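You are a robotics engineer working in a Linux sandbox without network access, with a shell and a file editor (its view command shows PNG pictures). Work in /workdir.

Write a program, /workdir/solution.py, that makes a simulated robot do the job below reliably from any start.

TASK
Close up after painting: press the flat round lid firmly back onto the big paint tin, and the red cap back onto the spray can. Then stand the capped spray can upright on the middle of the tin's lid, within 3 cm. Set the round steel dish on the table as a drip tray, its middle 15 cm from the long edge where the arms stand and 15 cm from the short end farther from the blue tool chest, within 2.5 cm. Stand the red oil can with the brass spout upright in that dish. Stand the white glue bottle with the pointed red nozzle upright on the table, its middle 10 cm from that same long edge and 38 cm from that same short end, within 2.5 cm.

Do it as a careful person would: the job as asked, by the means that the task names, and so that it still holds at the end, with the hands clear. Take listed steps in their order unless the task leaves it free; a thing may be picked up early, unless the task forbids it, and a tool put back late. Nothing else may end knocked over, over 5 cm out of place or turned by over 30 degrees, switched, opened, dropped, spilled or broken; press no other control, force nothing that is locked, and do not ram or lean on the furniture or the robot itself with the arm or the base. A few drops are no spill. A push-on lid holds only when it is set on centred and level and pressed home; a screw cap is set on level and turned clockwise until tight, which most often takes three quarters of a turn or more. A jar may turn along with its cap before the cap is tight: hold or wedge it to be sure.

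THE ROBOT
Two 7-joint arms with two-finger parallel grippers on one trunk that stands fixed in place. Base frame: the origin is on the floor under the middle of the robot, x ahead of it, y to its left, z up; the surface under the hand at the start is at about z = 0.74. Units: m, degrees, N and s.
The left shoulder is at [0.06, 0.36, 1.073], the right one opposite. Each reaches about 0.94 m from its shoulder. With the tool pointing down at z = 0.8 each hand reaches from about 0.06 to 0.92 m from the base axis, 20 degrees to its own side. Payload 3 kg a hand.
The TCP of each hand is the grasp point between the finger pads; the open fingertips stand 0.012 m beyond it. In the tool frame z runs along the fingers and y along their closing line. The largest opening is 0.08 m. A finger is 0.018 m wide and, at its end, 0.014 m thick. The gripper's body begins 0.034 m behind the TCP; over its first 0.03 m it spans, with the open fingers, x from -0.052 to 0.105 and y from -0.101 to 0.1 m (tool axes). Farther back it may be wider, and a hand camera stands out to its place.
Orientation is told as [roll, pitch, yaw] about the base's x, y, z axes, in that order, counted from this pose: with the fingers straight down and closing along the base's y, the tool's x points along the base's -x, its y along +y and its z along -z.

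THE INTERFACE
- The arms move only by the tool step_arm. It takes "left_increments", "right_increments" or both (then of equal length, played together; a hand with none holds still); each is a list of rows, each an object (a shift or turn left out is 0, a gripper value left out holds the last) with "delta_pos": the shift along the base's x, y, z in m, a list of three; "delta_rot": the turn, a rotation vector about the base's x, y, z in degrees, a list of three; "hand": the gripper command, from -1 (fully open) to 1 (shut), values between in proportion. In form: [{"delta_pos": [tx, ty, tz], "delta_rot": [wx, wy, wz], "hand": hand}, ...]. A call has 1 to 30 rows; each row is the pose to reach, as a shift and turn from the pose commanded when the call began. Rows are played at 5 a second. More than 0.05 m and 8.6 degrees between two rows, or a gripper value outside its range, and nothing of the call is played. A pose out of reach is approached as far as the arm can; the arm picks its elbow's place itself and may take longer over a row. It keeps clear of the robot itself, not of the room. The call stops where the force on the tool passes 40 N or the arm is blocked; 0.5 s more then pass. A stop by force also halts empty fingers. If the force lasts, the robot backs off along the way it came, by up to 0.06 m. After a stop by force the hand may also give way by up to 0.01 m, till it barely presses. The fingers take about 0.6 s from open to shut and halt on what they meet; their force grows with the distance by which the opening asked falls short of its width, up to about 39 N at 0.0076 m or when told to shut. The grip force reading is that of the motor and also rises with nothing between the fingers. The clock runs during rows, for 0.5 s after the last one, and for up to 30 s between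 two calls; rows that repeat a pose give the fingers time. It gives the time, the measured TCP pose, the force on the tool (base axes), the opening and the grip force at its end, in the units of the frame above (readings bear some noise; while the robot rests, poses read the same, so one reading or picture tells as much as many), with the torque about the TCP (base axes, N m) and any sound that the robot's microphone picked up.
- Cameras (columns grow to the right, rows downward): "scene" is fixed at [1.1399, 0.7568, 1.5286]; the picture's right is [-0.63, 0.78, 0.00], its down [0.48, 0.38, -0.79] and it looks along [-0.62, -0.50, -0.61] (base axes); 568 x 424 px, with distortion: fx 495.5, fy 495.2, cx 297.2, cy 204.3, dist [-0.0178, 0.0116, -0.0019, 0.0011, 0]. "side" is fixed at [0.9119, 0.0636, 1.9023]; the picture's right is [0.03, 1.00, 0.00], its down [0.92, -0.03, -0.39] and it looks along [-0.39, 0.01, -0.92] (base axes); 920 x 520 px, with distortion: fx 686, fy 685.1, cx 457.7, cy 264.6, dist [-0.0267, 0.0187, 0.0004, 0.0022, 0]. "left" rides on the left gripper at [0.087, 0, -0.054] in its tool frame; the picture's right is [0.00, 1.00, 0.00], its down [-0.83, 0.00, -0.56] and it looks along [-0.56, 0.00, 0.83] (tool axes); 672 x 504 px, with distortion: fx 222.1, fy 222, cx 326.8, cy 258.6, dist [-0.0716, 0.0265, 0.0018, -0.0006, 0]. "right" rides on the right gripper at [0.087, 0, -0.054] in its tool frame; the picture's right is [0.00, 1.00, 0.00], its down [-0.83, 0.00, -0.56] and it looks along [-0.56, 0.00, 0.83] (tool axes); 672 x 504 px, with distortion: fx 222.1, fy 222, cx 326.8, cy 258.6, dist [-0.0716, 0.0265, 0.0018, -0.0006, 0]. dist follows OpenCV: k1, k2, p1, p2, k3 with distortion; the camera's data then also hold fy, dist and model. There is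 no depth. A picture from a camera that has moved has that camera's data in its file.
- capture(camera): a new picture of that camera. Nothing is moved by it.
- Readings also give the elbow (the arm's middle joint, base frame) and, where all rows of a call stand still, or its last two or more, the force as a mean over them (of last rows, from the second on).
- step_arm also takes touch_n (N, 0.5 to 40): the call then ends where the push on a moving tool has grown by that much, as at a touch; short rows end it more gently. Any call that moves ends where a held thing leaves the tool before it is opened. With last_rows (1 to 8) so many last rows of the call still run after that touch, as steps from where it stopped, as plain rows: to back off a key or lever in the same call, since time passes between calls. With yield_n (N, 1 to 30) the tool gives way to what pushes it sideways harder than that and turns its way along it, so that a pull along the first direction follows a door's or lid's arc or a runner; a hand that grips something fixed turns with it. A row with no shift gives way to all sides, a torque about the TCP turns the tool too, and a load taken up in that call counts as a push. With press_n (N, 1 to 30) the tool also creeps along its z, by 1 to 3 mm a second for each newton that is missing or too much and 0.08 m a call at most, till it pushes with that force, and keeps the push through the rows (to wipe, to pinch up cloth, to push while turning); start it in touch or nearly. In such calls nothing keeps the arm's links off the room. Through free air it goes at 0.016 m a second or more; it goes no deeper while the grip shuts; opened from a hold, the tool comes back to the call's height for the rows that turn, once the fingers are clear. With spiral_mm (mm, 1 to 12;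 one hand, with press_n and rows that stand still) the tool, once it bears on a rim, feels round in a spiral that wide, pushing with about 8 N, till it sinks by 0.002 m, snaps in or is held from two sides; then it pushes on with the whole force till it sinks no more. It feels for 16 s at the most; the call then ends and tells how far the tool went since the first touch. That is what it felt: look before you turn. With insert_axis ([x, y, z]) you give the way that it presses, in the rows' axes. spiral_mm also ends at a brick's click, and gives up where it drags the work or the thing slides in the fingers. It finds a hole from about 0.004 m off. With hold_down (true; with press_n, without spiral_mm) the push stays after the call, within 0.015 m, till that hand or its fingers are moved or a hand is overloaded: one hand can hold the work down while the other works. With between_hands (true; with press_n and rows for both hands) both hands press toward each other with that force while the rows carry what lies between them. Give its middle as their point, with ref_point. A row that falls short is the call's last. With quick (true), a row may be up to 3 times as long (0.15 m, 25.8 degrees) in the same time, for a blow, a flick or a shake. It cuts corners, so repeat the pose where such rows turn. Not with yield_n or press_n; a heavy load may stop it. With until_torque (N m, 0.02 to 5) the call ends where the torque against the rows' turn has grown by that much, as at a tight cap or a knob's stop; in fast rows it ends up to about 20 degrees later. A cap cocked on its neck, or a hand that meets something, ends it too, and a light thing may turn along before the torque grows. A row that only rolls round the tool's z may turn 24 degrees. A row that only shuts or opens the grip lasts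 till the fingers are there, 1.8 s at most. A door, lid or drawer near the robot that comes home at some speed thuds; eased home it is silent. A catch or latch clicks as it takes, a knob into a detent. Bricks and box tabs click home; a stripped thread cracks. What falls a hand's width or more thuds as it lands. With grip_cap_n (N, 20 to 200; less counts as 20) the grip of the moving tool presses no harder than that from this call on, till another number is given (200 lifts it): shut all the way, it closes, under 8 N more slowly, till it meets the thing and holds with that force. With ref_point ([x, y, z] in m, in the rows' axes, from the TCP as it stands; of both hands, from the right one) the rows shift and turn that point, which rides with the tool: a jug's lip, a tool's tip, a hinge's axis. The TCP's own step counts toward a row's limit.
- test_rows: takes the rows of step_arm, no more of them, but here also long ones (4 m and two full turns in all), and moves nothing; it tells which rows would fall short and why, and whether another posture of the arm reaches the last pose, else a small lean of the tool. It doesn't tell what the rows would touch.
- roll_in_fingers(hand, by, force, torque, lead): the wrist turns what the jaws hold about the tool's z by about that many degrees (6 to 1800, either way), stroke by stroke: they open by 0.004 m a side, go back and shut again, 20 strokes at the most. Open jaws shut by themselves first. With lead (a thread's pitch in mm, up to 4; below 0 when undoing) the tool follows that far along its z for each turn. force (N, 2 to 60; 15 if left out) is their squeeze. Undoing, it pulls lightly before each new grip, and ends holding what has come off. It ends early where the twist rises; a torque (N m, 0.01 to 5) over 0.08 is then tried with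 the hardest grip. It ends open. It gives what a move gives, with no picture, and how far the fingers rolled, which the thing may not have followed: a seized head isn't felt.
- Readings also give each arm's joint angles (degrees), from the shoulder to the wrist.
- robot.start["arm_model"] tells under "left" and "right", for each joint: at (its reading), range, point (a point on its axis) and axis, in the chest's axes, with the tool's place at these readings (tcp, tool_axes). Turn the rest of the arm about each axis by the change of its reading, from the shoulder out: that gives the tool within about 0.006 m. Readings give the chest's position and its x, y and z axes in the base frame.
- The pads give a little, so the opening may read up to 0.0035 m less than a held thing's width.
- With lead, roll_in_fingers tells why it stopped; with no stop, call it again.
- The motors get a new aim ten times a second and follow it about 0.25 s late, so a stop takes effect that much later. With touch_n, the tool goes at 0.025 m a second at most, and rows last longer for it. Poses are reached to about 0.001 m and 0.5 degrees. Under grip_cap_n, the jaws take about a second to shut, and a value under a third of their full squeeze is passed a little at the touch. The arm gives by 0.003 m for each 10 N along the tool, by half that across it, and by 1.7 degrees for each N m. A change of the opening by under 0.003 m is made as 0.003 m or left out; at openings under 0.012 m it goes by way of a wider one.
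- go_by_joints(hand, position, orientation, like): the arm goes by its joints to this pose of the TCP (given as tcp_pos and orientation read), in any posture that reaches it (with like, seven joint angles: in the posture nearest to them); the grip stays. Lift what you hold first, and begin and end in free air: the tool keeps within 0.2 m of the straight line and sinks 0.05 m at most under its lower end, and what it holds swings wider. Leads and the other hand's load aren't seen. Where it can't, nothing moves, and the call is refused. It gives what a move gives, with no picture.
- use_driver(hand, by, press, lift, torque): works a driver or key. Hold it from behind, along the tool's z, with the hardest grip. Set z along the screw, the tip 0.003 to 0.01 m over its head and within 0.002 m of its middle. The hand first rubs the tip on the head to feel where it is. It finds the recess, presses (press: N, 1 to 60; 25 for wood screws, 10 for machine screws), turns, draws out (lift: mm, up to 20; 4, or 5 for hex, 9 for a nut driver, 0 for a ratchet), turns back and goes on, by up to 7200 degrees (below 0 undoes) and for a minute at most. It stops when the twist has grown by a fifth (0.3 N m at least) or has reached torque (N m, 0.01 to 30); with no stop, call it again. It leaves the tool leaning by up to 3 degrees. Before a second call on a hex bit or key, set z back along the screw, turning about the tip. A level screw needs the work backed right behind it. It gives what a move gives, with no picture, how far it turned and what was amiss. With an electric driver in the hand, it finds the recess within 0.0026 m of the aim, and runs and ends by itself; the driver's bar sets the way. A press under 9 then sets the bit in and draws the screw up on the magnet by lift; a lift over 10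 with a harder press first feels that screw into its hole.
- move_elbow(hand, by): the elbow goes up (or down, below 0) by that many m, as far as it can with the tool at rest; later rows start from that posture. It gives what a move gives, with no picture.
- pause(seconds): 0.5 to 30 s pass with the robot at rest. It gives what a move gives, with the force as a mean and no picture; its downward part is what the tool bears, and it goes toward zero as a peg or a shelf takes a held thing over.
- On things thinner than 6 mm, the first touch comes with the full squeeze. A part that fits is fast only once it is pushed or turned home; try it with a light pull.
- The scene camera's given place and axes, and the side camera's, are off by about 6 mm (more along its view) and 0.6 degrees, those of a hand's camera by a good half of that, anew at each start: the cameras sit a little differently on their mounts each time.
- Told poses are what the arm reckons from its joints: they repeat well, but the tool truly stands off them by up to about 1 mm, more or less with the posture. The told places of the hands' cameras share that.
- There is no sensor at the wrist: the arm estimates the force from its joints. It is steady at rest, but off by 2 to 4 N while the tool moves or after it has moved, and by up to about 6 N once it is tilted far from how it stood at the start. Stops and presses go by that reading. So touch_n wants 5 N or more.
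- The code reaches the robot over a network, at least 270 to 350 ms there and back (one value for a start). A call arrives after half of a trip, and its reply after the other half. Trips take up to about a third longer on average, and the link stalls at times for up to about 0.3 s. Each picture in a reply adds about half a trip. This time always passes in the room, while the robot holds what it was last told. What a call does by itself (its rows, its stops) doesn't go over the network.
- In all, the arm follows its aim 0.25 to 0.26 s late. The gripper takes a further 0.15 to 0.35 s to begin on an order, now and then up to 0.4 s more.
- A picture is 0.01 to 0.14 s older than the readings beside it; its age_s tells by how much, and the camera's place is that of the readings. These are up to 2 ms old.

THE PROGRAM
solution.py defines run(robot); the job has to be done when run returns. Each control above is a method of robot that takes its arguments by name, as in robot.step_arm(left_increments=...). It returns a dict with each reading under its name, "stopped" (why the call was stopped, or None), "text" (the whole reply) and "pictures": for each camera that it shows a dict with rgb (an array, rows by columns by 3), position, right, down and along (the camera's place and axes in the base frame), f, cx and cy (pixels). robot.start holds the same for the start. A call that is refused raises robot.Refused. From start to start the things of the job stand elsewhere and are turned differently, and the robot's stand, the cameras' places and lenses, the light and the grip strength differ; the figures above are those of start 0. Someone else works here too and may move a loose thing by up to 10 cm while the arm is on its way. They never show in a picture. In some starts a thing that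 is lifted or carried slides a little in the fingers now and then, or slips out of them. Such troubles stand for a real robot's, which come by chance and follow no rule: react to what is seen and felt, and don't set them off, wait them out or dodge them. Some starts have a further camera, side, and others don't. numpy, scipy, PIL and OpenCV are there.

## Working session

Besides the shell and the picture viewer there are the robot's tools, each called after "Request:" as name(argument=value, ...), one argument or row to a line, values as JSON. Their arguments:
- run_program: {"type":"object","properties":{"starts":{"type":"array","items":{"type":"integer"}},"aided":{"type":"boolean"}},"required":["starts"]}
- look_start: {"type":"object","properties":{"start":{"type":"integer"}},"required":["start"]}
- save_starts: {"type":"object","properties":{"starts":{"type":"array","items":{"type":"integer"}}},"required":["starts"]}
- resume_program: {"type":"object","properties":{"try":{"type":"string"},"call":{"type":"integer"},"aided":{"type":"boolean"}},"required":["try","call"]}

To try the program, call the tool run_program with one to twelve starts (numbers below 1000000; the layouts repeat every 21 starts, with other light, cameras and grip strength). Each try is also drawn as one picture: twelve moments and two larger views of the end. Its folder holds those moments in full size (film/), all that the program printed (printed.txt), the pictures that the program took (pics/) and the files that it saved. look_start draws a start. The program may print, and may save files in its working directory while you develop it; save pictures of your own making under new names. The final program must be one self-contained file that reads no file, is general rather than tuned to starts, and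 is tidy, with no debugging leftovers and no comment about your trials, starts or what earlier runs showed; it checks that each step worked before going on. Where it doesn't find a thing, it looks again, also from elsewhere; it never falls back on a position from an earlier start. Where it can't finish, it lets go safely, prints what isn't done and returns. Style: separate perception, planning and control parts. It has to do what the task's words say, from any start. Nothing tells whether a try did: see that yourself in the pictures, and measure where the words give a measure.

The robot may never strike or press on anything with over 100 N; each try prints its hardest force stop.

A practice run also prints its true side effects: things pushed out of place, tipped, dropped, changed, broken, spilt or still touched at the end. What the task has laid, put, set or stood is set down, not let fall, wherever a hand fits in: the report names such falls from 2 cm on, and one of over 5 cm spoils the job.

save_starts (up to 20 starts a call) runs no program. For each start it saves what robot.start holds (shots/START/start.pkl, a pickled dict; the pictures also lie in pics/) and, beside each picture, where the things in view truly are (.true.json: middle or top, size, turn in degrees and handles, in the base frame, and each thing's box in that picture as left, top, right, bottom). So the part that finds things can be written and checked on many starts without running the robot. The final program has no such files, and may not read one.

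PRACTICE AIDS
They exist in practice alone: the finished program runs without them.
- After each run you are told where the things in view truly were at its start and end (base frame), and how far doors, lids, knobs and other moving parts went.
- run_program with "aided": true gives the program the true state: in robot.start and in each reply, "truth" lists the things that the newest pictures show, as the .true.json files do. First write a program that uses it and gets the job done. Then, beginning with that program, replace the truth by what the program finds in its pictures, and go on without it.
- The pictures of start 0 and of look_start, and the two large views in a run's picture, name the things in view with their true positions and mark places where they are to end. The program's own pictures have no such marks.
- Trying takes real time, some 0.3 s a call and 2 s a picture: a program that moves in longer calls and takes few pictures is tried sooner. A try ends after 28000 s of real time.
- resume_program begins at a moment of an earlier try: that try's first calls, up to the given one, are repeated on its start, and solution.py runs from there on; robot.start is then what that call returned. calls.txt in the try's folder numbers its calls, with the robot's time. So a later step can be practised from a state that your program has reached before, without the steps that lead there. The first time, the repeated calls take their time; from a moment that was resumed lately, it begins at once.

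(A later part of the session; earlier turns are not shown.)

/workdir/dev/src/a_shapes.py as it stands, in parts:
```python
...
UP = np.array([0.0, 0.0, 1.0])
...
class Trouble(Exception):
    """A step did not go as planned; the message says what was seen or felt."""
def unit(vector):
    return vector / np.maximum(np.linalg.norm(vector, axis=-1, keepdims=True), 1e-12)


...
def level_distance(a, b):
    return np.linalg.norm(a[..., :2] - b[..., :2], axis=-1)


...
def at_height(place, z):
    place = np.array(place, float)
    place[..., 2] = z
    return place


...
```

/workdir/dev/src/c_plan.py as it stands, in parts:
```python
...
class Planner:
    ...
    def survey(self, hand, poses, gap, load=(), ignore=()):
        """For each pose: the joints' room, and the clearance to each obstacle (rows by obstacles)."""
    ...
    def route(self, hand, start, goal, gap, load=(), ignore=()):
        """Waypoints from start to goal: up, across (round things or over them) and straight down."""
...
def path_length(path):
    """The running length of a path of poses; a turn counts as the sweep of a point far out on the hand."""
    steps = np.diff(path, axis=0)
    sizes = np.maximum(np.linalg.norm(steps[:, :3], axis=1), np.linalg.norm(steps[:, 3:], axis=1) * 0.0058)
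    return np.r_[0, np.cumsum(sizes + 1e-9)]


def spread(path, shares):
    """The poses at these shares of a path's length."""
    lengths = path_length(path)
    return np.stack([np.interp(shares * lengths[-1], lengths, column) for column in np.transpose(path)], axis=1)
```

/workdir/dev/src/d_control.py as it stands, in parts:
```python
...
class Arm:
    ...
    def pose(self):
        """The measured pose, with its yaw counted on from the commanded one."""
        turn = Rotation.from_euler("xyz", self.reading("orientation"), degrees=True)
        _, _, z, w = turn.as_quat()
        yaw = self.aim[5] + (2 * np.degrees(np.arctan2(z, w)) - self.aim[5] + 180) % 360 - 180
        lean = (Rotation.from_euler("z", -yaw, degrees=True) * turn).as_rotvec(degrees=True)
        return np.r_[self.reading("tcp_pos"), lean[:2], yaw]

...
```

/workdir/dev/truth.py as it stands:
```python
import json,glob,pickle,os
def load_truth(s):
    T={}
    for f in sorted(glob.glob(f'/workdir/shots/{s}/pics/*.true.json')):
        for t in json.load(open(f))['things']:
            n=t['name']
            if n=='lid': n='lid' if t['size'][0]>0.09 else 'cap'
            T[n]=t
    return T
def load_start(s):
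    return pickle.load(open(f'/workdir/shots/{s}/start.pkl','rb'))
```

```bash
cd /workdir/dev; cat src/c_plan.py
```

```text
# ======================================================================================
# Planning
# ======================================================================================

STAND_LOW, STAND_HIGH = np.array([-0.3, -0.51, 0.0]), np.array([0.15, 0.51, 0.745])
CLUTTER_HEIGHT = 0.045
MIN_ELBOW_BEND = 40.0
PINCH_DEPTH = 0.008
LID_OVERHANG = 0.045

# The gripper's body, cameras and wrist as balls in the tool frame: x, y, z, radius.
HAND_BALLS = np.array(
    [(0, y, -0.068, 0.032) for y in np.linspace(-0.072, 0.072, 7)]
    + [(x, y, -0.045, 0.011) for x in (-0.01, 0.01) for y in np.linspace(-0.091, 0.091, 11)]
    + [(0, y, -0.088, 0.016) for y in (-0.088, 0.088)]
    + [(-0.035, 0, -0.062, 0.026), (0.095, 0, -0.066, 0.028), (0.06, 0, -0.09, 0.018)]
    + [(0, 0, z, 0.048) for z in (-0.125, -0.165, -0.205, -0.24)])
# One finger, from its pad outward.
FINGER_BALLS = np.array([(0, 0.008, 0.004, 0.008), (0, 0.01, -0.01, 0.009), (0, 0.015, -0.024, 0.012)])


class Kinematics:
    """One arm's forward and inverse kinematics, for many poses at a time."""

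    def __init__(self, start, hand):
        model = start["arm_model"][hand]
        chest, chest_axes = np.array(start["chest position"]), np.array(start["chest axes"])
        self.rest = np.radians(model["at"])
        self.low, self.high = np.radians(model["range"]).T
        self.points = chest + np.array(model["point"]) @ chest_axes
        self.axes = unit(np.array(model["axis"]) @ chest_axes)
        self.tcp = chest + np.array(model["tcp"]) @ chest_axes
        self.tool = (np.array(model["tool_axes"]) @ chest_axes).T
        self.shoulder = self.points[0]
        self.mirror = np.sign(self.axes[0, 2])

    def forward(self, joints):
        """The TCPs, the tools' axes, and a point on and the direction of each joint's axis."""
        turn, shift = np.tile(np.eye(3), (len(joints), 1, 1)), np.zeros((len(joints), 3))
        points, axes = [], []
        for point, axis, angle in zip(self.points, self.axes, (joints - self.rest).T):
            points.append(turn @ point + shift)
            axes.append(turn @ axis)
            turn = turn @ Rotation.from_rotvec(np.outer(angle, axis)).as_matrix()
            shift = points[-1] - turn @ point
        return turn @ self.tcp + shift, turn @ self.tool, np.stack(points, 1), np.stack(axes, 1)

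    def solve(self, poses):
        """Elbow-up joint angles for the poses, and the degrees left to a limit (below 0: out of reach)."""
        wanted = tool_axes(poses)
        way = bearing(poses[:, :3] - 0.2 * wanted[:, :, 2] - self.shoulder)
        joints = np.tile([0.0, 20.0, 0.0, 110.0, 0.0, 50.0, 0.0], (len(poses), 1))
        joints[:, 0], joints[:, 6] = self.mirror * way, self.mirror * (way - poses[:, 5])
        joints = np.radians(joints)
        for step in range(16):
            lean = min(1.0, step / 7)
            tcp, tool, points, axes = self.forward(joints)
            aim = tool_axes(poses * [1, 1, 1, lean, lean, 1])
            place = poses[:, :3] + 0.2 * (aim - wanted)[:, :, 2]
            twist = Rotation.from_matrix(aim @ tool.transpose(0, 2, 1)).as_rotvec()
            error = np.hstack([place - tcp, 0.3 * twist])
            rates = np.concatenate([np.cross(axes, tcp[:, None] - points), 0.3 * axes], axis=2)
            normal = rates.transpose(0, 2, 1) @ rates + 1e-4 * np.eye(6)
            change = (rates @ np.linalg.solve(normal, error[..., None]))[..., 0]
            joints += change / np.maximum(1, np.abs(change).max(1, keepdims=True) / 0.5)
        room = np.degrees(np.minimum(joints - self.low, self.high - joints).min(1)) - 4
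        room = np.minimum(room, np.degrees(joints[:, 3]) - MIN_ELBOW_BEND)
        return joints, np.where(np.linalg.norm(error, axis=1) < 1e-3, room, -1.0)

    def forearm_balls(self, joints):
        _, _, points, axes = self.forward(joints)
        wrist, run, bulge = points[:, 5], points[:, 3] - points[:, 5], self.mirror * axes[:, 5]
        balls = [(0, 0, 0.055), (0.5, 0.02, 0.055), (0.65, 0, 0.06), (0.8, 0, 0.06), (1, 0, 0.07),
                 (0, 0.08, 0.05), (0.15, 0.085, 0.04), (0.3, 0.07, 0.04)]
        centres = np.stack([wrist + share * run + out * bulge for share, out, _ in balls], axis=1)
        return centres, np.array([radius for _, _, radius in balls])


def load_balls(load):
    """Small balls over the skin of the things in the hand (given in the tool frame)."""
    balls = [np.zeros((0, 4))]
    for thing in load:
        for a, b, radius in thing.rods():
            stations = np.linspace(a, b, 2 + int(np.linalg.norm(b - a) / 0.025))
            if radius > 0.01:
                ring = heading(np.linspace(0, 360, int(radius / 0.004), endpoint=False)) @ thing.axes.T
                stations, radius = (stations[:, None] + radius * ring).reshape(-1, 3), 0.0
            balls.append(np.c_[stations, np.full(len(stations), radius)])
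    return np.vstack(balls)


def outside_distance(*excesses):
    """Signed distance to a shape, from how far points lie beyond each of its square-set faces."""
    excess = np.stack(excesses)
    return np.linalg.norm(np.maximum(excess, 0), axis=0) + np.minimum(excess.max(0), 0)


def rod_distance(points, a, b, radius):
    offset = points - (a + b) / 2
    along = offset @ unit(b - a)
    across = np.sqrt(np.maximum((offset ** 2).sum(-1) - along ** 2, 0))
    return outside_distance(across - radius, np.abs(along) - np.linalg.norm(b - a) / 2)


@dataclass(frozen=True, eq=False)
class Grip:
    """A way to hold a thing: the pose, the opening on the way in, the width held, and a cost."""
    pose: np.ndarray
    opening: float
    width: float
    cost: float = 0.0


@dataclass(frozen=True, eq=False)
class Transfer:
    hand: str
    grip: Grip
    place: np.ndarray


YAWS = np.arange(-270.0, 271.0, 15.0)


def standing_grips(thing, capped):
    """The grips on a thing that stands upright."""
    if thing.name == "dish":
        return [Grip(np.r_[thing.point(0, 0.032) + 0.0695 * heading(yaw + 90 * side), -19 * side, lean, yaw],
                     0.036, 0.003, abs(lean) / 15)
                for yaw in YAWS for side in (1, -1) for lean in (0,)]
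    if thing.name == "oil":
        spout = bearing(thing.axes[:, 0])
        return [Grip(np.r_[thing.point(0.019, 0.159), 0, lean * (-1) ** half_turns, spout + 180 * half_turns],
                     0.05, 0.0085, abs(lean + 5) / 30 + 0.2 * (half_turns % 2))
                for half_turns in range(-2, 3) for lean in (0, -15, -30)]
    if thing.name == "glue":
        return [Grip(np.r_[thing.point(0, 0.1405), 0, -lean, yaw], 0.07, 0.029, abs(lean - 40) / 30)
                for yaw in YAWS for lean in (38, 48, 60)]
    top = CAP_HEIGHT if thing.name == "cap" else CAN_SHOULDER + CAP_HEIGHT
    if thing.name == "can" and not capped:
        return [Grip(np.r_[thing.point(0, 0.141), 0, -lean, yaw], FULL_GAP, 0.065, lean / 30)
                for yaw in YAWS for lean in (50, 60)]
    return [Grip(np.r_[thing.point(0, top - depth), 0, -lean, yaw], FULL_GAP, 0.065, lean / 15)
            for yaw in YAWS for lean, depth in ((0, 0.024), (12, 0.021), (24, 0.018), (36, 0.014))]


class Planner:
    """Chooses hands, grips and routes that the arms can reach and that keep clear of everything."""

    def __init__(self, start, world):
        self.arms = {hand: Kinematics(start, hand) for hand in HANDS}
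        self.world = world

    def survey(self, hand, poses, gap, load=(), ignore=()):
        """For each pose: the joints' room, and the clearance to each obstacle (rows by obstacles)."""
        arm = self.arms[hand]
        joints, room = arm.solve(poses)
        finger = FINGER_BALLS + [0, gap / 2, 0, 0]
        balls = np.vstack([HAND_BALLS, finger, finger * [1, -1, 1, 1], load_balls(load)])
        forearm, forearm_radii = arm.forearm_balls(joints)
        points = np.hstack([poses[:, None, :3] + balls[:, :3] @ tool_axes(poses).transpose(0, 2, 1), forearm])
        radii = np.r_[balls[:, 3], forearm_radii]
        skipped = set(ignore) | {thing.name for thing in load}
        distances = [np.min([rod_distance(points, *rod) for rod in thing.rods()], axis=0)
                     for name, thing in self.world.things.items() if name not in skipped]
        distances.append(outside_distance(*np.moveaxis(np.maximum(STAND_LOW - points, points - STAND_HIGH), -1, 0)))
        height = points[..., 2] - TABLE_Z
        if self.world.table is not None and "table" not in skipped:
            from_edge, from_end = self.world.table.measure(points)
            distances.append(outside_distance(-from_edge, -from_end, height))
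        if "clutter" not in skipped:
            distances.append(outside_distance(self.world.clutter_distance(points), height - CLUTTER_HEIGHT))
        return room, np.stack([(distance - radii).min(1) for distance in distances], axis=1)

    def strain(self, hand, poses, gap, load=(), ignore=(), rises=(0.0, 0.04, 0.09)):
        """A cost for coming down to each pose from above; infinite where that can't be done."""
        cost = np.zeros(len(poses))
        for rise in rises:
            live = np.isfinite(cost)
            if not live.any():
                break
            room, clearance = self.survey(hand, shifted(poses[live], rise * UP), gap, load, ignore)
            clearance = clearance.min(1)
            here = 3 * np.maximum(0, 1 - room / 25) ** 2 + 6 * np.maximum(0, 1 - clearance / 0.04) ** 2
            cost[live] = np.where((room > 0) & (clearance > 0.003), np.maximum(cost[live], here), np.inf)
        return cost

    def twist(self, hand, poses):
        """A small cost for turning the hand away from where the arm points."""
        return np.abs(poses[:, 5] - bearing(poses[:, :3] - self.arms[hand].shoulder)) / 200

    def best_pose(self, hand, poses, gap, costs=0.0, ignore=(), rises=(0.0, 0.04, 0.09)):
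        poses = np.array(poses)
        cost = costs + self.strain(hand, poses, gap, ignore=ignore, rises=rises) + self.twist(hand, poses)
        if not np.isfinite(cost.min()):
            raise Trouble(f"the {hand} hand has no clear pose near {np.round(poses[0, :3], 2)}")
        return poses[np.argmin(cost)]

    def transfer(self, parts, grips, goal, support=(), hands=HANDS, shun=None):
        """The best hand, grip and end pose that stand the parts (the first one's foot) at goal."""
        names = [part.name for part in parts]
        picks = np.array([grip.pose for grip in grips])
        best, best_cost = None, np.inf
        for hand in hands:
            costs = (self.strain(hand, picks, grips[0].opening, ignore=names + ["table"]) + self.twist(hand, picks)
                     + [grip.cost for grip in grips] + level_distance(goal, self.arms[hand].shoulder))
            for index in np.argsort(costs)[:60]:
                if costs[index] >= best_cost:
                    break
                grip = grips[index]
                load = [part.relative_to(grip.pose) for part in parts]
                turns = np.arange(-180.0, 181.0, 15.0)
                places = grip.pose + np.outer(turns, [0, 0, 0, 0, 0, 1])
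                places[:, :3] = goal - tool_axes(places) @ load[0].foot
                cost = (costs[index] + np.abs(turns) / 200 + self.twist(hand, places)
                        + self.strain(hand, places, grip.opening, load, ("table", *support)))
                if shun is not None:
                    cost += np.maximum(0, tool_axes(places) @ load[0].axes[:, 0] @ unit(shun - goal) - 0.3) * 2
                if cost.min() < best_cost:
                    best, best_cost = Transfer(hand, grip, places[np.argmin(cost)]), cost.min()
        if best is None:
            raise Trouble(f"no hand has a clear way to take the {names[0]} to {np.round(goal, 2)}")
        return best

    def route(self, hand, start, goal, gap, load=(), ignore=()):
        """Waypoints from start to goal: up, across (round things or over them) and straight down."""
        span = goal - start
        across = np.r_[unit(np.cross(UP, span[:3] + [1e-6, 0, 0])), 0, 0, 0]
        vias = [[]] + [[start + np.r_[share * span[:3], turn * span[3:]] + aside * across]
                       for share in (0.25, 0.5, 0.75) for turn in (0, share, 1)
                       for aside in (0, 0.06, -0.06, 0.12, -0.12, 0.2, -0.2)]
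        options = []
        for rise in np.r_[0, 0.015, np.arange(0.03, 0.42, 0.03)]:
            z = max(start[2], goal[2]) + rise
            for via in vias:
                path = np.array([start] + [at_height(pose, z) for pose in (start, *via, goal)] + [goal])
                length = np.linalg.norm(np.diff(path[:, :3], axis=0), axis=1).sum()
                options.append((length + 0.1 * len(via) + (rise if load else -rise), path))
        options.sort(key=lambda option: option[0])
        end_room, end_clearance = self.survey(hand, np.array([start, goal]), gap, load, ignore)

        def passable(poses, margin):
            room, clearance = self.survey(hand, poses, gap, load, ignore)
            allowed = [clear - 0.003 + 0.3 * level_distance(poses, end)[:, None]
                       for end, clear in zip((start, goal), end_clearance)]
            clear = (clearance >= np.minimum(margin, np.minimum(*allowed))).all(1)
            return clear & (room > min(0, end_room[0] - 1e-3))

        for margin in (0.025, 0.012):
            for first in range(0, len(options), 24):
                paths = [path for _, path in options[first:first + 24]]
                probes = np.array([spread(path[1:-1], np.linspace(0, 1, 7)) for path in paths])
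                hopeful = passable(probes.reshape(-1, 6), margin).reshape(len(paths), -1).all(1)
                for path in itertools.compress(paths, hopeful):
                    count = 2 + int(path_length(path)[-1] / 0.012)
                    if passable(np.vstack([path, spread(path, np.linspace(0, 1, count))]), margin).all():
                        return path[1:]
        raise Trouble(f"the {hand} hand has no clear route to {np.round(goal[:3], 2)}")

    def lid_pinches(self, hand, middle):
        """Poses that pinch, from the side, the part of the lid that overhangs the long edge."""
        side = self.arms[hand].mirror
        ways = bearing(self.world.table.inward) + side * np.array([20.0, 27.0, 34.0])
        places = at_height(middle, TABLE_Z + LID_HEIGHT / 2) - (LID_RADIUS - PINCH_DEPTH) * heading(ways)
        return np.array([np.r_[place, 90 * side, 0, way - 90 * side] for place, way in zip(places, ways)])

    def lid_ledge(self, hand, lid):
        """The waypoints along which to slide the lid until it overhangs where the hand can pinch it."""
        table = self.world.table
        from_edge, from_end = table.measure(lid.foot)
        best, best_cost = None, np.inf
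        for slide in np.arange(-0.2, 0.45, 0.03):
            ledge = table.place(LID_RADIUS - LID_OVERHANG, from_end + slide)
            pinches = self.lid_pinches(hand, ledge)
            pinches[:, :3] -= 0.05 * tool_axes(pinches)[:, :, 2]
            reach = self.strain(hand, pinches, 0.03, ignore=("lid", "table"), rises=(0, 0.1, 0.2)).min()
            for turn_off in (None, 0.5, 0.0, 1.0):
                via = [] if turn_off is None else [table.place(0.05 if turn_off < 1 else from_edge, from_end + turn_off * slide)]
                path = np.array([lid.foot, *via, ledge])
                trail = np.vstack([np.linspace(a, b, 12) for a, b in zip(path, path[1:])])
                free = self.floor_room(trail, ("lid",)) - LID_RADIUS
                cost = reach + 3 * abs(slide) + 0.2 * len(via) + 300 * max(0, min(0.015, free[0]) - free.min())
                if cost < best_cost:
                    best, best_cost = path[1:], cost
        if best is None:
            raise Trouble("there is no place along the table's edge where the lid can be pinched")
        return best

    def lid_laying(self, hand, lid_in_hand):
        """The pose that lays the pinched lid on the tin's rim, the lower finger just clear of the wall."""
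        side, tin = self.arms[hand].mirror, self.world.things["tin"]
        ways = side * np.arange(-30.0, 121.0, 10.0)
        places = tin.point(0, TIN_HEIGHT + LID_HEIGHT / 2) - (TIN_RADIUS + FINGERTIP + 0.005) * heading(ways)
        poses = np.array([np.r_[place, 90 * side, 0, way - 90 * side] for place, way in zip(places, ways)])
        backed = np.c_[places - 0.04 * heading(ways), poses[:, 3:]]
        cost = (self.strain(hand, poses, 0.03, [lid_in_hand], ("tin", "clutter"), rises=(0, 0.04))
                + self.strain(hand, backed, 0.03, ignore=("tin", "lid", "clutter")) + np.abs(side * ways - 45) / 60)
        if not np.isfinite(cost.min()):
            raise Trouble("the hand has no room to lay the lid on the tin")
        return poses[np.argmin(cost)]

    def floor_room(self, places, ignore):
        """How far places on the table are from whatever else stands there."""
        room = [self.world.clutter_distance(places)]
        for name, thing in self.world.things.items():
            if name not in ignore:
                room += [level_distance(places, point) - radius
                         for a, b, radius in thing.rods() for point in np.linspace(a, b, 4)]
        return np.min(room, axis=0)


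def path_length(path):
    """The running length of a path of poses; a turn counts as the sweep of a point far out on the hand."""
    steps = np.diff(path, axis=0)
    sizes = np.maximum(np.linalg.norm(steps[:, :3], axis=1), np.linalg.norm(steps[:, 3:], axis=1) * 0.0058)
    return np.r_[0, np.cumsum(sizes + 1e-9)]


def spread(path, shares):
    """The poses at these shares of a path's length."""
    lengths = path_length(path)
    return np.stack([np.interp(shares * lengths[-1], lengths, column) for column in np.transpose(path)], axis=1)
```

```bash
cd /workdir/dev; cat src/d_control.py; cat fake.py
```

```text
# ======================================================================================
# Control
# ======================================================================================

MAX_ROWS = 30
BRISK, STEADY, GENTLE, CREEP = 0.045, 0.028, 0.012, 0.002  # metres a row
TOUCH_N = 6.0


class Slipped(Trouble):
    """What the hand held has left it."""


class Link:
    """The line to the robot: keeps the latest readings, and what was heard."""

    def __init__(self, robot):
        self.robot = robot
        self.readings = robot.start
        self.snaps = 0

    def call(self, control, **arguments):
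        try:
            reply = getattr(self.robot, control)(**arguments)
        except self.robot.Refused as refusal:
            raise Trouble(f"{control} was refused: {refusal}") from refusal
        if "left_tcp_pos" in reply:
            self.readings = reply
        self.snaps += sum(line.startswith("heard") and "snap" in line for line in reply["text"].splitlines())
        return reply

    def picture(self, camera):
        return self.call("capture", camera=camera)["pictures"][camera]


def eased_shares(length, pace):
    """Shares of a path for successive rows: none longer than pace, and shorter ones at both ends."""
    for count in itertools.count(1):
        rank = np.arange(1, count + 1)
        steps = np.minimum(pace, 0.011 * np.minimum(rank, rank[::-1]) - 0.004)
        if steps.sum() >= length:
            return np.cumsum(steps) / steps.sum()


class Arm:
    """Moves one hand, and keeps track of its commanded pose and of what it holds."""

    def __init__(self, link, hand):
        self.link, self.hand = link, hand
        self.load = []
        self.aim = np.zeros(6)
        self.aim = self.pose

    def reading(self, name):
        return np.array(self.link.readings[f"{self.hand}_{name}"])

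    @property
    def gap(self):
        return float(self.reading("finger_gap"))

    @property
    def pose(self):
        """The measured pose, with its yaw counted on from the commanded one."""
        turn = Rotation.from_euler("xyz", self.reading("orientation"), degrees=True)
        _, _, z, w = turn.as_quat()
        yaw = self.aim[5] + (2 * np.degrees(np.arctan2(z, w)) - self.aim[5] + 180) % 360 - 180
        lean = (Rotation.from_euler("z", -yaw, degrees=True) * turn).as_rotvec(degrees=True)
        return np.r_[self.reading("tcp_pos"), lean[:2], yaw]

    def rows(self, poses, gap=None):
        turns = Rotation.from_matrix(tool_axes(poses) @ tool_axes(self.aim).T).as_rotvec(degrees=True)
        grip = {} if gap is None else {"hand": float(np.clip(1 - 2 * gap / FULL_GAP, -1, 1))}
        return [{"delta_pos": (pose - self.aim)[:3].tolist(), "delta_rot": turn.tolist(), **grip}
                for pose, turn in zip(poses, turns)]

    def settle(self, poses, reply, yielded=False):
        """Note where a call has left the commanded pose."""
        self.aim = poses[len(poses) // 2]
        miss = np.abs(self.pose - poses[-1])
        astray = reply["stopped"] or yielded or miss[:3].max() > 0.004 or miss[3:].max() > 2
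        self.aim = self.pose if astray else poses[-1]

    def play(self, poses, gap=None, **options):
        """One call. Returns why it was stopped, or None."""
        reply = self.link.call("step_arm", **{f"{self.hand}_increments": self.rows(poses, gap)}, **options)
        self.settle(poses, reply, "press_n" in options)
        if self.load and "held thing left" in (reply["stopped"] or ""):
            raise Slipped(f"the {self.load[0].name} left the {self.hand} hand")
        return reply["stopped"]

    def follow(self, waypoints, pace, gap=None, **options):
        """Go along the waypoints in as few calls as will do. Returns why it was stopped, or None."""
        path = np.vstack([self.aim, waypoints])
        length = path_length(path)[-1]
        sweep = np.abs(np.diff(path[:, 3:], axis=0)).sum()
        calls = next(count for count in itertools.count(1)
                     if len(eased_shares(length / count, pace)) <= MAX_ROWS and min(sweep, length / count / 0.0058) < 170)
        for call in range(calls):
            stopped = self.play(spread(path, (call + eased_shares(length / calls, pace)) / calls), gap, **options)
            if stopped:
                return stopped
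        return None

    def move(self, waypoints, pace=None, gap=None):
        """Go through free air; being stopped or falling short is trouble."""
        goal = np.atleast_2d(waypoints)[-1]
        stopped = self.follow(waypoints, pace or (STEADY if self.load else BRISK), gap)
        if stopped:
            raise Trouble(stopped)
        if path_length(np.array([self.aim, goal]))[-1] > 0.003:
            stopped = self.follow(goal, GENTLE)
            if stopped or path_length(np.array([self.aim, goal]))[-1] > 0.015:
                raise Trouble(stopped or f"the {self.hand} hand fell short of {np.round(goal, 2)}")

    def shift(self, by, pace=None, gap=None):
        self.move(shifted(self.aim, by), pace, gap)

    def feel(self, goal, pace=CREEP, force=TOUCH_N):
        """Go toward goal until something is touched. Returns whether something was."""
        return bool(self.follow(goal, pace, touch_n=force))

    def set_gap(self, gap):
        self.play(np.array([self.aim]), gap)

    def release(self, gap):
        self.load = []
        self.set_gap(gap)

    def bear_down(self, force, seconds=0.8, slide=np.zeros(3), pace=CREEP):
        """Push straight down with this force, and then slide on while still pushing."""
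        shares = np.zeros(round(seconds * 5))
        if slide.any():
            shares = np.r_[shares, eased_shares(np.linalg.norm(slide), pace), 1.0]
        start = self.aim
        for first in range(0, len(shares), MAX_ROWS):
            poses = np.array([shifted(start, share * slide) for share in shares[first:first + MAX_ROWS]])
            if self.play(at_height(poses, self.aim[2]), press_n=force, insert_axis=[0, 0, -1]):
                break


def move_together(link, goals):
    """Move several empty hands at once, each straight to its pose."""
    paths = {arm: np.array([arm.aim, goal]) for arm, goal in goals.items()}
    shares = eased_shares(max(path_length(path)[-1] for path in paths.values()), BRISK)
    for part in np.array_split(shares, -(-len(shares) // 20)):
        poses = {arm: spread(path, part) for arm, path in paths.items()}
        reply = link.call("step_arm", **{f"{arm.hand}_increments": arm.rows(poses[arm]) for arm in poses})
        for arm in poses:
            arm.settle(poses[arm], reply)
        if reply["stopped"]:
            raise Trouble(reply["stopped"])


# kinematic stand-in for the robot, to catch planning errors before spending simulator time
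import sys,copy,importlib.util,numpy as np
from truth import *
from scipy.spatial.transform import Rotation as Rot
def load():
    sp=importlib.util.spec_from_file_location('sol','/workdir/solution.py'); m=importlib.util.module_from_spec(sp); sys.modules['sol']=m; sp.loader.exec_module(m); return m
m=load(); np.set_printoptions(precision=3,suppress=True,linewidth=200)
import time
for s in map(int,sys.argv[1:]):
    t0=time.time()
    T=load_truth(s); st=load_start(s)
    if 'cap' not in T: T['cap']=dict(T['lid'],centre=list(np.array(T['lid']['centre'])+[0.01,-0.16,0.024]),size=[0.066,0.066,0.051])
    m.TRUE.clear(); m.TRUE.update(m.true_things({'truth':list(T.values())}))
    w=m.World(); w.sync(); P=m.Planner(st,w); W=w.things
    print('== start',s)
    try:
        path=P.lid_ledge('left',W['lid']); print(' ledge',W['lid'].foot,path); W['lid']=m.Thing('lid',path[-1])
        pinch=P.best_pose('left',P.lid_pinches('left',path[-1]),0.03,np.array([0,0,0.2]),('lid','table'),(0,0.1,0.2))
        r=P.route('left',np.r_[path[-1]+[0,0,0.1],0,0,20],m.shifted(pinch,-0.035*m.tool_axes(pinch)[:,2]),0.03)
        ld=W['lid'].relative_to(pinch); lay=P.lid_laying('left',ld); r2=P.route('left',pinch,m.shifted(lay,0.03*m.UP),0.003,[ld])
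        print(' pinch',pinch,len(r),r[0][2],'lay',lay,len(r2),r2[0][2],np.degrees(P.arms['left'].solve(np.array([pinch,lay]))[0]).round().tolist())
    except m.Trouble as e: print(' !!',e)
    W['lid']=m.Thing('lid',W['tin'].point(0,0.157))
    for names,goal,sup,hov,shun in [(['cap'],lambda:W['can'].point(0,0.147),('can',),0.055,None),(['can','cap'],lambda:W['tin'].point(0,0.161),('tin','lid'),0.03,None),(['dish'],lambda:w.table.place(.15,.15),(),0.03,None),(['oil'],lambda:W['dish'].point(0,0.014),('dish',),0.055,w.table.place(.1,.38)),(['glue'],lambda:w.table.place(.1,.38),(),0.03,None)]:
        try:
            tr=P.transfer([W[n] for n in names],m.standing_grips(W[names[0]],True),goal(),sup,m.HANDS,shun)
            ld=[W[n].relative_to(tr.grip.pose) for n in names]
            room,cl=P.survey(tr.hand,tr.grip.pose[None],tr.grip.opening,ignore=names+['table'])
            P.route(tr.hand,m.PARK[tr.hand],m.shifted(tr.grip.pose,0.08*m.UP),0.08)
            r=P.route(tr.hand,tr.grip.pose,m.shifted(tr.place,hov*m.UP),tr.grip.width,ld)
            print(' ',names[0],tr.hand,tr.grip.pose,tr.place[5],'room',room,cl.min().round(3),'route',len(r),(r[0][2]-tr.grip.pose[2]).round(3))
            for l in ld: W[l.name]=l.carried_to(tr.place)
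        except m.Trouble as e: print(' !!',names,e)
    print(' time',round(time.time()-t0,1))
```

```bash
cd /workdir/dev; cat src/aided_job.py
```

```text
import pickle, time, traceback
NAMES={'paint tin':'tin','spray can':'can','steel parts dish':'dish','oil can':'oil','glue bottle':'glue'}
LOG=[]; TRUE={}
def true_things(reply):
    out={}
    for t in reply.get('truth') or []:
        n=NAMES.get(t['name'])
        if t['name']=='lid': n='lid' if t['size'][0]>0.09 else 'cap'
        if t['name']=='table front strip': n='strip'
        if n: out[n]=t
    return out
class Spy:
    def __init__(s,robot):
        s.r=robot; s.start=robot.start; s.Refused=robot.Refused; TRUE.update(true_things(robot.start)); s.tag=''; s.n=0
    def __getattr__(s,name):
        def f(**kw):
            rep=getattr(s.r,name)(**kw); s.n+=1
            new=true_things(rep); TRUE.update(new)
            LOG.append(dict(n=s.n,name=name,tag=s.tag,kw=kw,rep={k:v for k,v in rep.items() if k not in('pictures','truth')},truth=dict(TRUE),fresh=list(new),pics={k:{a:b for a,b in v.items() if a!='rgb'} for k,v in rep.get('pictures',{}).items()}))
            return rep
        return f
class World:
    def __init__(s): s.things={}; s.table=None
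    def clutter_distance(s,p): return 0.29-s.table.measure(p)[0]
    def sync(s):
        for n,t in TRUE.items():
            if n=='strip': s.table=Table(np.array(t['top'])-[0.13,0.57,0],heading(0.),heading(90.)); continue
            c=np.array(t['centre']); ax=turned(UP*(t['yaw']+180))
            if n=='oil': c=c-0.029*ax[:,0]
            s.things[n]=Thing(n,c-UP*t['size'][2]/2,ax)
PARK={'left':np.array([0.36,0.62,1.12,0,0,0.]),'right':np.array([0.36,-0.56,1.12,0,0,0.])}
SURVEY=[((0.46,0.25,1.09,0,20,0),(0.42,-0.30,1.06,0,20,0)),
        ((0.68,0.24,1.09,0,-5,40),(0.62,-0.34,1.06,0,0,55)),
        ((0.66,0.46,1.09,0,10,-25),(0.64,-0.08,1.08,0,5,0)),
        ((0.52,0.48,1.06,0,0,-75),(0.48,-0.02,1.08,0,10,-55))]
class Job:
    def __init__(s,robot):
        s.spy=Spy(robot); s.link=Link(s.spy); s.arms={h:Arm(s.link,h) for h in HANDS}; s.world=World(); s.plan=Planner(robot.start,s.world); s.things=s.world.things
    def say(s,*a): print(f"[{s.spy.n} {s.link.readings['clock']}]",*a)
    def look(s,tag,*cams):
        s.spy.tag=tag
        for c in cams: s.link.picture(c)
        s.world.sync()
    def travel(s,arm,goal,gap=None,ignore=()):
        for other in s.arms.values():
            if other is not arm and level_distance(other.aim,PARK[other.hand])>0.02:
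                other.move(s.plan.route(other.hand,other.aim,PARK[other.hand],other.gap))
        t=time.time(); r=s.plan.route(arm.hand,arm.aim,goal,max(arm.gap,gap or 0),arm.load,ignore)
        if time.time()-t>1: s.say('route took',time.time()-t)
        arm.move(r,gap=gap)
    def survey(s):
        for l,r in SURVEY:
            move_together(s.link,{s.arms['left']:np.array(l,float),s.arms['right']:np.array(r,float)})
            s.look('survey','left','right')
        move_together(s.link,{s.arms[h]:PARK[h] for h in HANDS}); s.look('survey','scene','side')
    def finger_pose(s,hand,p,gap,ignore,yaws=YAWS):
        poses=[np.r_[p,0,-lean,yaw] for yaw in yaws for lean in (0,10,20,30)]
        return s.plan.best_pose(hand,poses,gap,np.array([-q[4]/15 for q in poses]),ignore)
    def close_tin(s):
        arm=s.arms['left']; h='left'; T=s.things
        if T['lid'].foot[2]<0.8:
            for k in range(8):
                lid=T['lid']; path=s.plan.lid_ledge(h,lid) if k==0 or level_distance(lid.foot,path[-1])>0.04 else path[-1:]
                d=path[0]-lid.foot; d[2]=0
                s.say('lid',lid.foot,path)
                if len(path)==1 and abs(d[0])<0.005 and abs(d[1])<0.03: break
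                n=np.linalg.norm(d); lead=min(0.03,0.1*n)*unit(d)
                pose=s.finger_pose(h,at_height(lid.foot+lead+0.01*s.world.table.inward,TABLE_Z+0.024),0.04,('lid','table'))
                if k==0:
                    s.travel(arm,shifted(pose,0.09*UP),0.04); s.look('lid hover',h)
                    if level_distance(T['lid'].foot,lid.foot)>0.01: s.say('lid moved'); continue
                s.travel(arm,pose,0.04,('lid',))
                arm.feel(shifted(pose,-0.016*UP),0.003)
                arm.bear_down(10,0.6,d+[0,0.15*d[1],0],GENTLE)
                arm.shift(0.09*UP); s.look('lid dragged',h)
            pinch=s.plan.best_pose(h,s.plan.lid_pinches(h,T['lid'].foot),0.03,np.array([0,0,0.2]),('lid','table'),(0,0.1,0.2)); u=tool_axes(pinch)[:,2]
            lid=T['lid']
            s.travel(arm,shifted(pinch,-0.035*u),0.03); s.look('lid prepinch',h,'scene')
            if level_distance(T['lid'].foot,lid.foot)>0.01: raise Trouble('lid moved')
            if arm.feel(pinch,0.005): s.say('touched on pinch',arm.aim-pinch)
            arm.set_gap(0); s.say('pinched',arm.gap,arm.reading('joint angles'))
            if arm.gap<0.001: raise Trouble('no lid')
            arm.load=[lid.relative_to(arm.pose)]
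            for k in range(3):
                tin=T['tin']; lay=s.plan.lid_laying(h,arm.load[0])
                s.travel(arm,shifted(lay,0.03*UP)); s.look('lid over tin',h,'scene','side')
                if level_distance(T['tin'].foot,tin.foot)<0.003: break
                s.say('tin moved')
            s.say('over',lay,T['lid'].foot-arm.load[0].carried_to(arm.pose).foot,arm.reading('joint angles'))
            arm.move(shifted(lay,0.008*UP),GENTLE); arm.feel(shifted(lay,0.0005*UP))
            arm.release(0.025); arm.shift(-0.035*tool_axes(lay)[:,2],GENTLE); s.look('lid laid',h)
        for k in range(6):
            top=T['tin'].point(0,TIN_HEIGHT+0.026)
            pose=s.finger_pose(h,top,0,('lid','tin'))
            s.travel(arm,shifted(pose,0.07*UP),0); s.look('lid on tin',h)
            d=T['tin'].foot-T['lid'].foot; d[2]=0; n=np.linalg.norm(d); s.say('lid off',d,TRUE['lid']['tilt'],pose)
            if n>0.08: raise Trouble('lid is off')
            if n>0.002:
                p=np.r_[at_height(T['lid'].foot-0.04*unit(d),top[2]),pose[3:]]
                arm.move([shifted(p,0.02*UP),p]); arm.feel(shifted(p,-0.02*UP)); z=arm.pose[2]
                arm.bear_down(8,0.6,d*1.1); s.say('slid',z,arm.pose[2],arm.reading('ft_force'))
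                arm.shift(0.015*UP)
            else:
                p=np.r_[at_height(T['tin'].foot,top[2]),pose[3:]]
                arm.move(p); arm.feel(shifted(p,-0.02*UP)); z=arm.pose[2]; n0=s.link.snaps
                arm.bear_down(30,2.0); s.say('pressed',z,arm.pose[2],arm.reading('ft_force'),s.link.snaps-n0)
                if s.link.snaps==n0:
                    arm.move(p); arm.feel(shifted(p,-0.04*UP),0.001,36); s.say('pressed more',arm.pose[2],arm.reading('ft_force'),s.link.snaps-n0)
                arm.shift(0.08*UP); s.look('lid pressed',h)
                if s.link.snaps>n0: return
        raise Trouble('lid not on')
    def pick(s,names,goal,support=(),hands=HANDS,shun=None):
        T=s.things; name=names[0]
        for k in range(4):
            if TRUE[name]['tilt']>20: raise Trouble(name+' lies')
            thing=T[name]; t=time.time()
            tr=s.plan.transfer([T[n] for n in names],standing_grips(thing,len(names)>1),goal(),support,hands,shun); arm=s.arms[tr.hand]
            s.say('plan',name,tr.hand,tr.grip.pose,tr.place,round(time.time()-t,1))
            s.travel(arm,shifted(tr.grip.pose,0.08*UP),tr.grip.opening); s.look(name+' hover',tr.hand)
            if level_distance(T[name].foot,thing.foot)>0.004: s.say(name,'moved',T[name].foot-thing.foot); continue
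            arm.move(shifted(tr.grip.pose,0.04*UP))
            if arm.feel(tr.grip.pose,0.005): s.say('touched',arm.aim-tr.grip.pose)
            arm.set_gap(0); s.say('grip',arm.gap,arm.reading('gripper_force')); s.look(name+' gripped',tr.hand)
            if abs(arm.gap-tr.grip.width)>0.005 or arm.gap<0.001: raise Trouble('bad grip')
            arm.load=[T[n].relative_to(arm.pose) for n in names]
            return arm,tr
        raise Trouble('keeps moving')
    def bring(s,arm,tr,goal,hover):
        name=arm.load[0].name
        for k in range(3):
            g=goal(); place=np.r_[g-tool_axes(tr.place)@arm.load[0].foot,tr.place[3:]]
            s.travel(arm,shifted(place,hover*UP)); s.look(name+' over goal',arm.hand,'scene')
            s.say('in hand',name,s.things[name].relative_to(arm.pose).foot-arm.load[0].foot,TRUE[name]['tilt'],arm.gap)
            arm.load=[s.things[t.name].relative_to(arm.pose) for t in arm.load]
            if level_distance(g,goal())<0.01: break
            s.say('goal moved',goal()-g)
        place=np.r_[goal()-tool_axes(tr.place)@arm.load[0].foot,tr.place[3:]]
        arm.move(shifted(place,(hover-0.012)*UP),GENTLE)
        if not arm.feel(shifted(place,-0.02*UP),0.003): s.say('no touch')
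        s.say('down',arm.pose-place)
    def leave(s,arm,tr):
        name=arm.load[0].name
        arm.release(tr.grip.opening); arm.shift(0.08*UP,STEADY); s.look(name+' left',arm.hand)
    def put(s,names,goal,support=(),hover=0.03,shun=None):
        arm,tr=s.pick(names,goal,support,shun=shun); s.bring(arm,tr,goal,hover); s.leave(arm,tr)
        s.say('RESULT',names[0],s.things[names[0]].foot-goal(),TRUE[names[0]]['tilt'])
    def cap_can(s):
        goal=lambda:s.things['can'].point(0,CAN_SHOULDER)
        arm,tr=s.pick(['cap'],goal,('can',)); s.bring(arm,tr,goal,0.055); n0=s.link.snaps
        arm.bear_down(22,1.6); s.say('pressed',arm.reading('ft_force'),s.link.snaps-n0); s.leave(arm,tr)
        if s.link.snaps==n0: raise Trouble('no snap')
    def stand_can(s): s.put(['can','cap'],lambda:s.things['tin'].point(0,TIN_HEIGHT+0.004),('tin','lid'))
    def set_dish(s): s.put(['dish'],lambda:s.world.table.place(0.15,0.15))
    def stand_oil(s): s.put(['oil'],lambda:s.things['dish'].point(0,DISH_FLOOR),('dish',),0.055,s.world.table.place(0.10,0.38))
    def stand_glue(s): s.put(['glue'],lambda:s.world.table.place(0.10,0.38))
    def do(s):
        s.survey()
        for step in (s.close_tin,s.cap_can,s.stand_can,s.set_dish,s.stand_oil,s.stand_glue):
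            for k in range(3):
                try: step(); break
                except Trouble as e:
                    s.say('TROUBLE',step.__name__,e)
                    for arm in s.arms.values():
                        if arm.load or level_distance(arm.aim,PARK[arm.hand])>0.02:
                            s.look('trouble',arm.hand,'scene','side'); s.say(arm.aim,arm.gap,{n:(t['centre'],t['tilt']) for n,t in TRUE.items() if n!='strip'})
                            arm.release(FULL_GAP)
                            try: s.travel(arm,PARK[arm.hand])
                            except Trouble as e: s.say(e)
                    s.look('trouble','scene','side')
        for arm in s.arms.values(): s.travel(arm,PARK[arm.hand])
        s.look('end','scene','side')
def run(robot):
    np.set_printoptions(precision=4,suppress=True,linewidth=200)
    try: Job(robot).do()
    except Exception: print(traceback.format_exc())
    finally: pickle.dump(dict(log=LOG,start={k:v for k,v in robot.start.items() if k!='pictures'}),open('log.pkl','wb'))
```

```bash
cd /workdir/dev; python3 -m cProfile -s cumtime fake.py 1 2>&1 | head -50; python3 -c "
import numpy; numpy.show_config()" | grep -i -A3 'blas' | head -20; nproc
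```

```text
== start 1
 ledge [0.54 0.34 0.74] [[0.459 0.68  0.74 ]]
 pinch [  0.404   0.717   0.742 -90.      0.     56.   ] 3 0.84 lay [  0.816   0.448   0.898 -90.      0.     30.   ] 3 0.92825 [[-128.0, 86.0, 52.0, 115.0, 18.0, 54.0, -46.0], [-59.0, 79.0, 61.0, 80.0, 40.0, 52.0, -34.0]]
  cap left [  0.55    0.18    0.768   0.      0.    -45.   ] -45.0 room [39.002] 0.042 route 3 0.216
  can left [  0.489   0.023   0.919   0.    -24.    -30.   ] 0.0 room [27.077] 0.113 route 3 0.191
  dish right [  0.623  -0.131   0.772 -19.      0.     15.   ] 15.0 room [54.434] 0.054 route 3 0.03
 !! ['oil'] the right hand has no clear route to [0.7  0.04 0.98]
  glue left [  0.853   0.179   0.88    0.    -38.     15.   ] -15.0 room [42.662] 0.039 route 4 0.061
 time 38.7
         11743822 function calls (11727373 primitive calls) in 39.731 seconds

   Ordered by: cumulative time

   ncalls  tottime  percall  cumtime  percall filename:lineno(function)
    532/1    0.009    0.000   39.750   39.750 {built-in method builtins.exec}
        1    0.005    0.005   39.750   39.750 fake.py:1(<module>)
     1419    0.516    0.000   37.293    0.026 solution.py:298(survey)
       11    0.099    0.009   34.391    3.126 solution.py:369(route)
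     1150    0.083    0.000   33.277    0.029 solution.py:386(passable)
     1420    4.905    0.003   26.438    0.019 solution.py:193(solve)
    24139    6.678    0.000    9.063    0.000 solution.py:182(forward)
    32919    2.595    0.000    8.021    0.000 solution.py:243(rod_distance)
    22720    4.965    0.000    5.288    0.000 _linalg.py:1689(svd)
   328480    4.188    0.000    4.188    0.000 {method 'reduce' of 'numpy.ufunc' objects}
      129    0.015    0.000    4.002    0.031 solution.py:319(strain)
        5    0.004    0.001    3.207    0.641 solution.py:343(transfer)
    44183    0.034    0.000    2.884    0.000 {method 'sum' of 'numpy.ndarray' objects}
    44183    0.021    0.000    2.850    0.000 _methods.py:49(_sum)
       72    0.005    0.000    2.361    0.033 __init__.py:1(<module>)
    36918    0.611    0.000    2.235    0.000 solution.py:237(outside_distance)
    22731    0.711    0.000    1.847    0.000 numeric.py:1556(cross)
   137404    1.091    0.000    1.676    0.000 _linalg.py:2623(norm)
    22720    1.110    0.000    1.439    0.000 _linalg.py:382(solve)
    22720    0.731    0.000    1.375    0.000 numeric.py:2373(isclose)
    93100    1.086    0.000    1.205    0.000 shape_base.py:380(stack)
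    25864    0.524    0.000    1.126    0.000 solution.py:78(tool_axes)
    69612    0.299    0.000    1.035    0.000 numeric.py:1482(moveaxis)
    507/5    0.002    0.000    1.005    0.201 <frozen importlib._bootstrap_external>:1017(exec_module)
   1530/8    0.009    0.000    1.003    0.125 <frozen importlib._bootstrap>:480(_call_with_frames_removed)
    650/6    0.006    0.000    0.981    0.163 <frozen importlib._bootstrap>:1349(_find_and_load)
    648/6    0.004    0.000    0.980    0.163 <frozen importlib._bootstrap>:1304(_find_and_load_unlocked)
    619/7    0.003    0.000    0.979    0.140 <frozen importlib._bootstrap>:911(_load_unlocked)
        1    0.004    0.004    0.952    0.952 solution.py:411(lid_ledge)
   169067    0.707    0.000    0.904    0.000 numeric.py:910(outer)
   513/56    0.001    0.000    0.748    0.013 {built-in method builtins.__import__}
     1419    0.078    0.000    0.641    0.000 solution.py:215(forearm_balls)
    90880    0.204    0.000    0.625    0.000 fromnumeric.py:89(_wrapreduction_any_all)
    22720    0.464    0.000    0.603    0.000 _linalg.py:2380(det)
   139224    0.392    0.000    0.599    0.000 numeric.py:1420(normalize_axis_tuple)
    51735    0.593    0.000    0.593    0.000 solution.py:74(turned)
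    "blas": {
      "name": "scipy-openblas",
      "found": true,
      "version": "0.3.30",
      "detection method": "pkgconfig",
      "openblas configuration": "OpenBLAS 0.3.30  USE64BITINT DYNAMIC_ARCH NO_AFFINITY Haswell MAX_THREADS=64",
      "pc file directory": "/project/.openblas"
    },
    "lapack": {
      "name": "scipy-openblas",
      "found": true,
      "version": "0.3.30",
      "detection method": "pkgconfig",
      "openblas configuration": "OpenBLAS 0.3.30  USE64BITINT DYNAMIC_ARCH NO_AFFINITY Haswell MAX_THREADS=64",
      "pc file directory": "/project/.openblas"
    }
2
numpy/__config__.py:155: UserWarning: Install `pyyaml` for better output
  warnings.warn("Install `pyyaml` for better output", stacklevel=1)
```

```bash
cd /workdir/dev; python3 - <<'EOF'
import re
p='src/c_plan.py'; s=open(p).read()
s=s.replace('''        self.tool = (np.array(model["tool_axes"]) @ chest_axes).T
''','''        self.tool = Rotation.from_matrix((np.array(model["tool_axes"]) @ chest_axes).T).as_matrix()
''')
old=s[s.index('    def route(self'):s.index('    def lid_pinches')]
new='''    def route(self, hand, start, goal, gap, load=(), ignore=()):
        """Waypoints from start to goal: up, across (round things or over them) and straight down."""
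        end_room, end_clearance = self.survey(hand, np.array([start, goal]), gap, load, ignore)

        def passable(poses, margin):
            room, clearance = self.survey(hand, poses, gap, load, ignore)
            allowed = [clear - 0.003 + 0.3 * level_distance(poses, end)[:, None]
                       for end, clear in zip((start, goal), end_clearance)]
            clear = (clearance >= np.minimum(margin, np.minimum(*allowed))).all(1)
            return clear & (room > min(0, end_room[0] - 1e-3))

        span = goal - start
        across = np.r_[unit(np.cross(UP, span[:3] + [1e-6, 0, 0])), 0, 0, 0]
        vias = [[]] + [[start + np.r_[share * span[:3], turn * span[3:]] + aside * across]
                       for share in (0.25, 0.5, 0.75) for turn in (0, share, 1)
                       for aside in (0, 0.06, -0.06, 0.12, -0.12, 0.2, -0.2)]
        heights = np.r_[goal[2] + np.arange(0, 0.45, 0.03), np.maximum(goal[2], start[2] + np.array([0, 0.015]))]
        for margin in (0.025, 0.012):
            tops = np.array([at_height(goal, z) for z in np.unique(heights)])
            options = []
            for top, via in itertools.product(tops[passable(tops, margin)], vias):
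                path = np.array([start, *(at_height(pose, max(pose[2], top[2])) for pose in (start, *via)), top, goal])
                length = np.linalg.norm(np.diff(path[:, :3], axis=0), axis=1).sum()
                options.append((length + 0.1 * len(via) + (top[2] if load else 0), path))
            options.sort(key=lambda option: option[0])
            for first in range(0, len(options), 24):
                paths = [path for _, path in options[first:first + 24]]
                probes = np.array([spread(path[1:-1], np.linspace(0, 1, 7)) for path in paths])
                hopeful = passable(probes.reshape(-1, 6), margin).reshape(len(paths), -1).all(1)
                for path in itertools.compress(paths, hopeful):
                    count = 2 + int(path_length(path)[-1] / 0.012)
                    if passable(np.vstack([path, spread(path, np.linspace(0, 1, count))]), margin).all():
                        return path[1:]
        raise Trouble(f"the {hand} hand has no clear route to {np.round(goal[:3], 2)}")

'''
s=s.replace(old,new)
open(p,'w').write(s)
EOF
cat src/a_shapes.py src/c_plan.py src/d_control.py src/aided_job.py > ../solution.py
export OMP_NUM_THREADS=1 OPENBLAS_NUM_THREADS=1; (timeout 250 python3 -u fake.py 0 1 2 3 4 5 6 7 8 9 10 > /tmp/f1.txt &  timeout 250 python3 -u fake.py 11 12 13 14 15 16 17 18 19 20 > /tmp/f2.txt; wait); grep -h -E '==|!!|time|glue' /tmp/f1.txt /tmp/f2.txt | paste -sd' ' | sed 's/== /\n/g'
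```

```text
start 0   glue right [  0.699   0.244   0.88    0.    -38.     45.   ] 75.0 room [20.941] 0.037 route 3 0.031  time 19.8 
start 1   glue left [  0.853   0.179   0.88    0.    -38.     15.   ] -15.0 room [42.662] 0.039 route 3 0.061  time 20.5 
start 2   glue left [  0.788   0.267   0.88    0.    -38.     60.   ] -75.0 room [17.256] 0.038 route 3 0.061  time 21.5 
start 3   glue left [  0.758   0.193   0.88    0.    -38.    -30.   ] -75.0 room [25.252] 0.042 route 3 0.031  time 24.7 
start 4   glue right [  0.769   0.167   0.88    0.    -38.     45.   ] 75.0 room [18.113] 0.066 route 3 0.031  time 28.6 
start 5   glue right [  0.689   0.009   0.88    0.    -38.     45.   ] 75.0 room [25.827] 0.08 route 3 0.031  time 21.8 
start 6   glue left [  0.893   0.276   0.88    0.    -38.      0.   ] -75.0 room [38.156] 0.022 route 3 0.061  time 37.4 
start 7   glue left [  0.772   0.15    0.88    0.    -38.    -15.   ] -15.0 room [24.464] 0.054 route 3 0.031  time 21.7 
start 8   glue right [  0.763   0.17    0.88    0.    -38.     45.   ] 75.0 room [19.861] 0.069 route 3 0.031  time 20.2 
start 9   glue right [  0.757   0.143   0.88    0.    -38.     45.   ] 75.0 room [29.948] 0.071 route 3 0.031  time 24.0 
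start 10 
start 11   glue left [  0.829   0.237   0.88    0.    -38.      0.   ] -75.0 room [30.137] 0.035 route 3 0.091  time 20.8 
start 12   glue left [  0.73    0.073   0.88    0.    -38.    -15.   ] -15.0 room [23.79] 0.084 route 3 0.031  time 22.0 
start 13   glue left [  0.8     0.226   0.88    0.    -38.     45.   ] -75.0 room [27.633] 0.042 route 3 0.061  time 21.2 
start 14   glue right [  0.718   0.03    0.88    0.    -38.     45.   ] 75.0 room [30.013] 0.067 route 3 0.031  time 21.7 
start 15   glue right [  0.619   0.138   0.88    0.    -38.     45.   ] 120.0 room [25.347] 0.066 route 3 0.031  time 20.6 
start 16   glue right [  0.749   0.189   0.88    0.    -48.     75.   ] 120.0 room [15.945] 0.036 route 3 0.091  time 20.2 
start 17   glue left [  0.814   0.116   0.88    0.    -38.    -15.   ] -15.0 room [31.] 0.082 route 3 0.031  time 21.8 
start 18   glue right [  0.693   0.201   0.88    0.    -38.     45.   ] 60.0 room [35.944] 0.06 route 3 0.031  time 21.9 
start 19   glue left [  0.826   0.145   0.88    0.    -38.    -15.   ] -15.0 room [31.333] 0.046 route 3 0.031  time 20.6 
start 20   glue left [  0.894   0.266   0.88    0.    -38.     15.   ] -15.0 room [36.008] 0.028 route 3 0.091  time 20.7
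```

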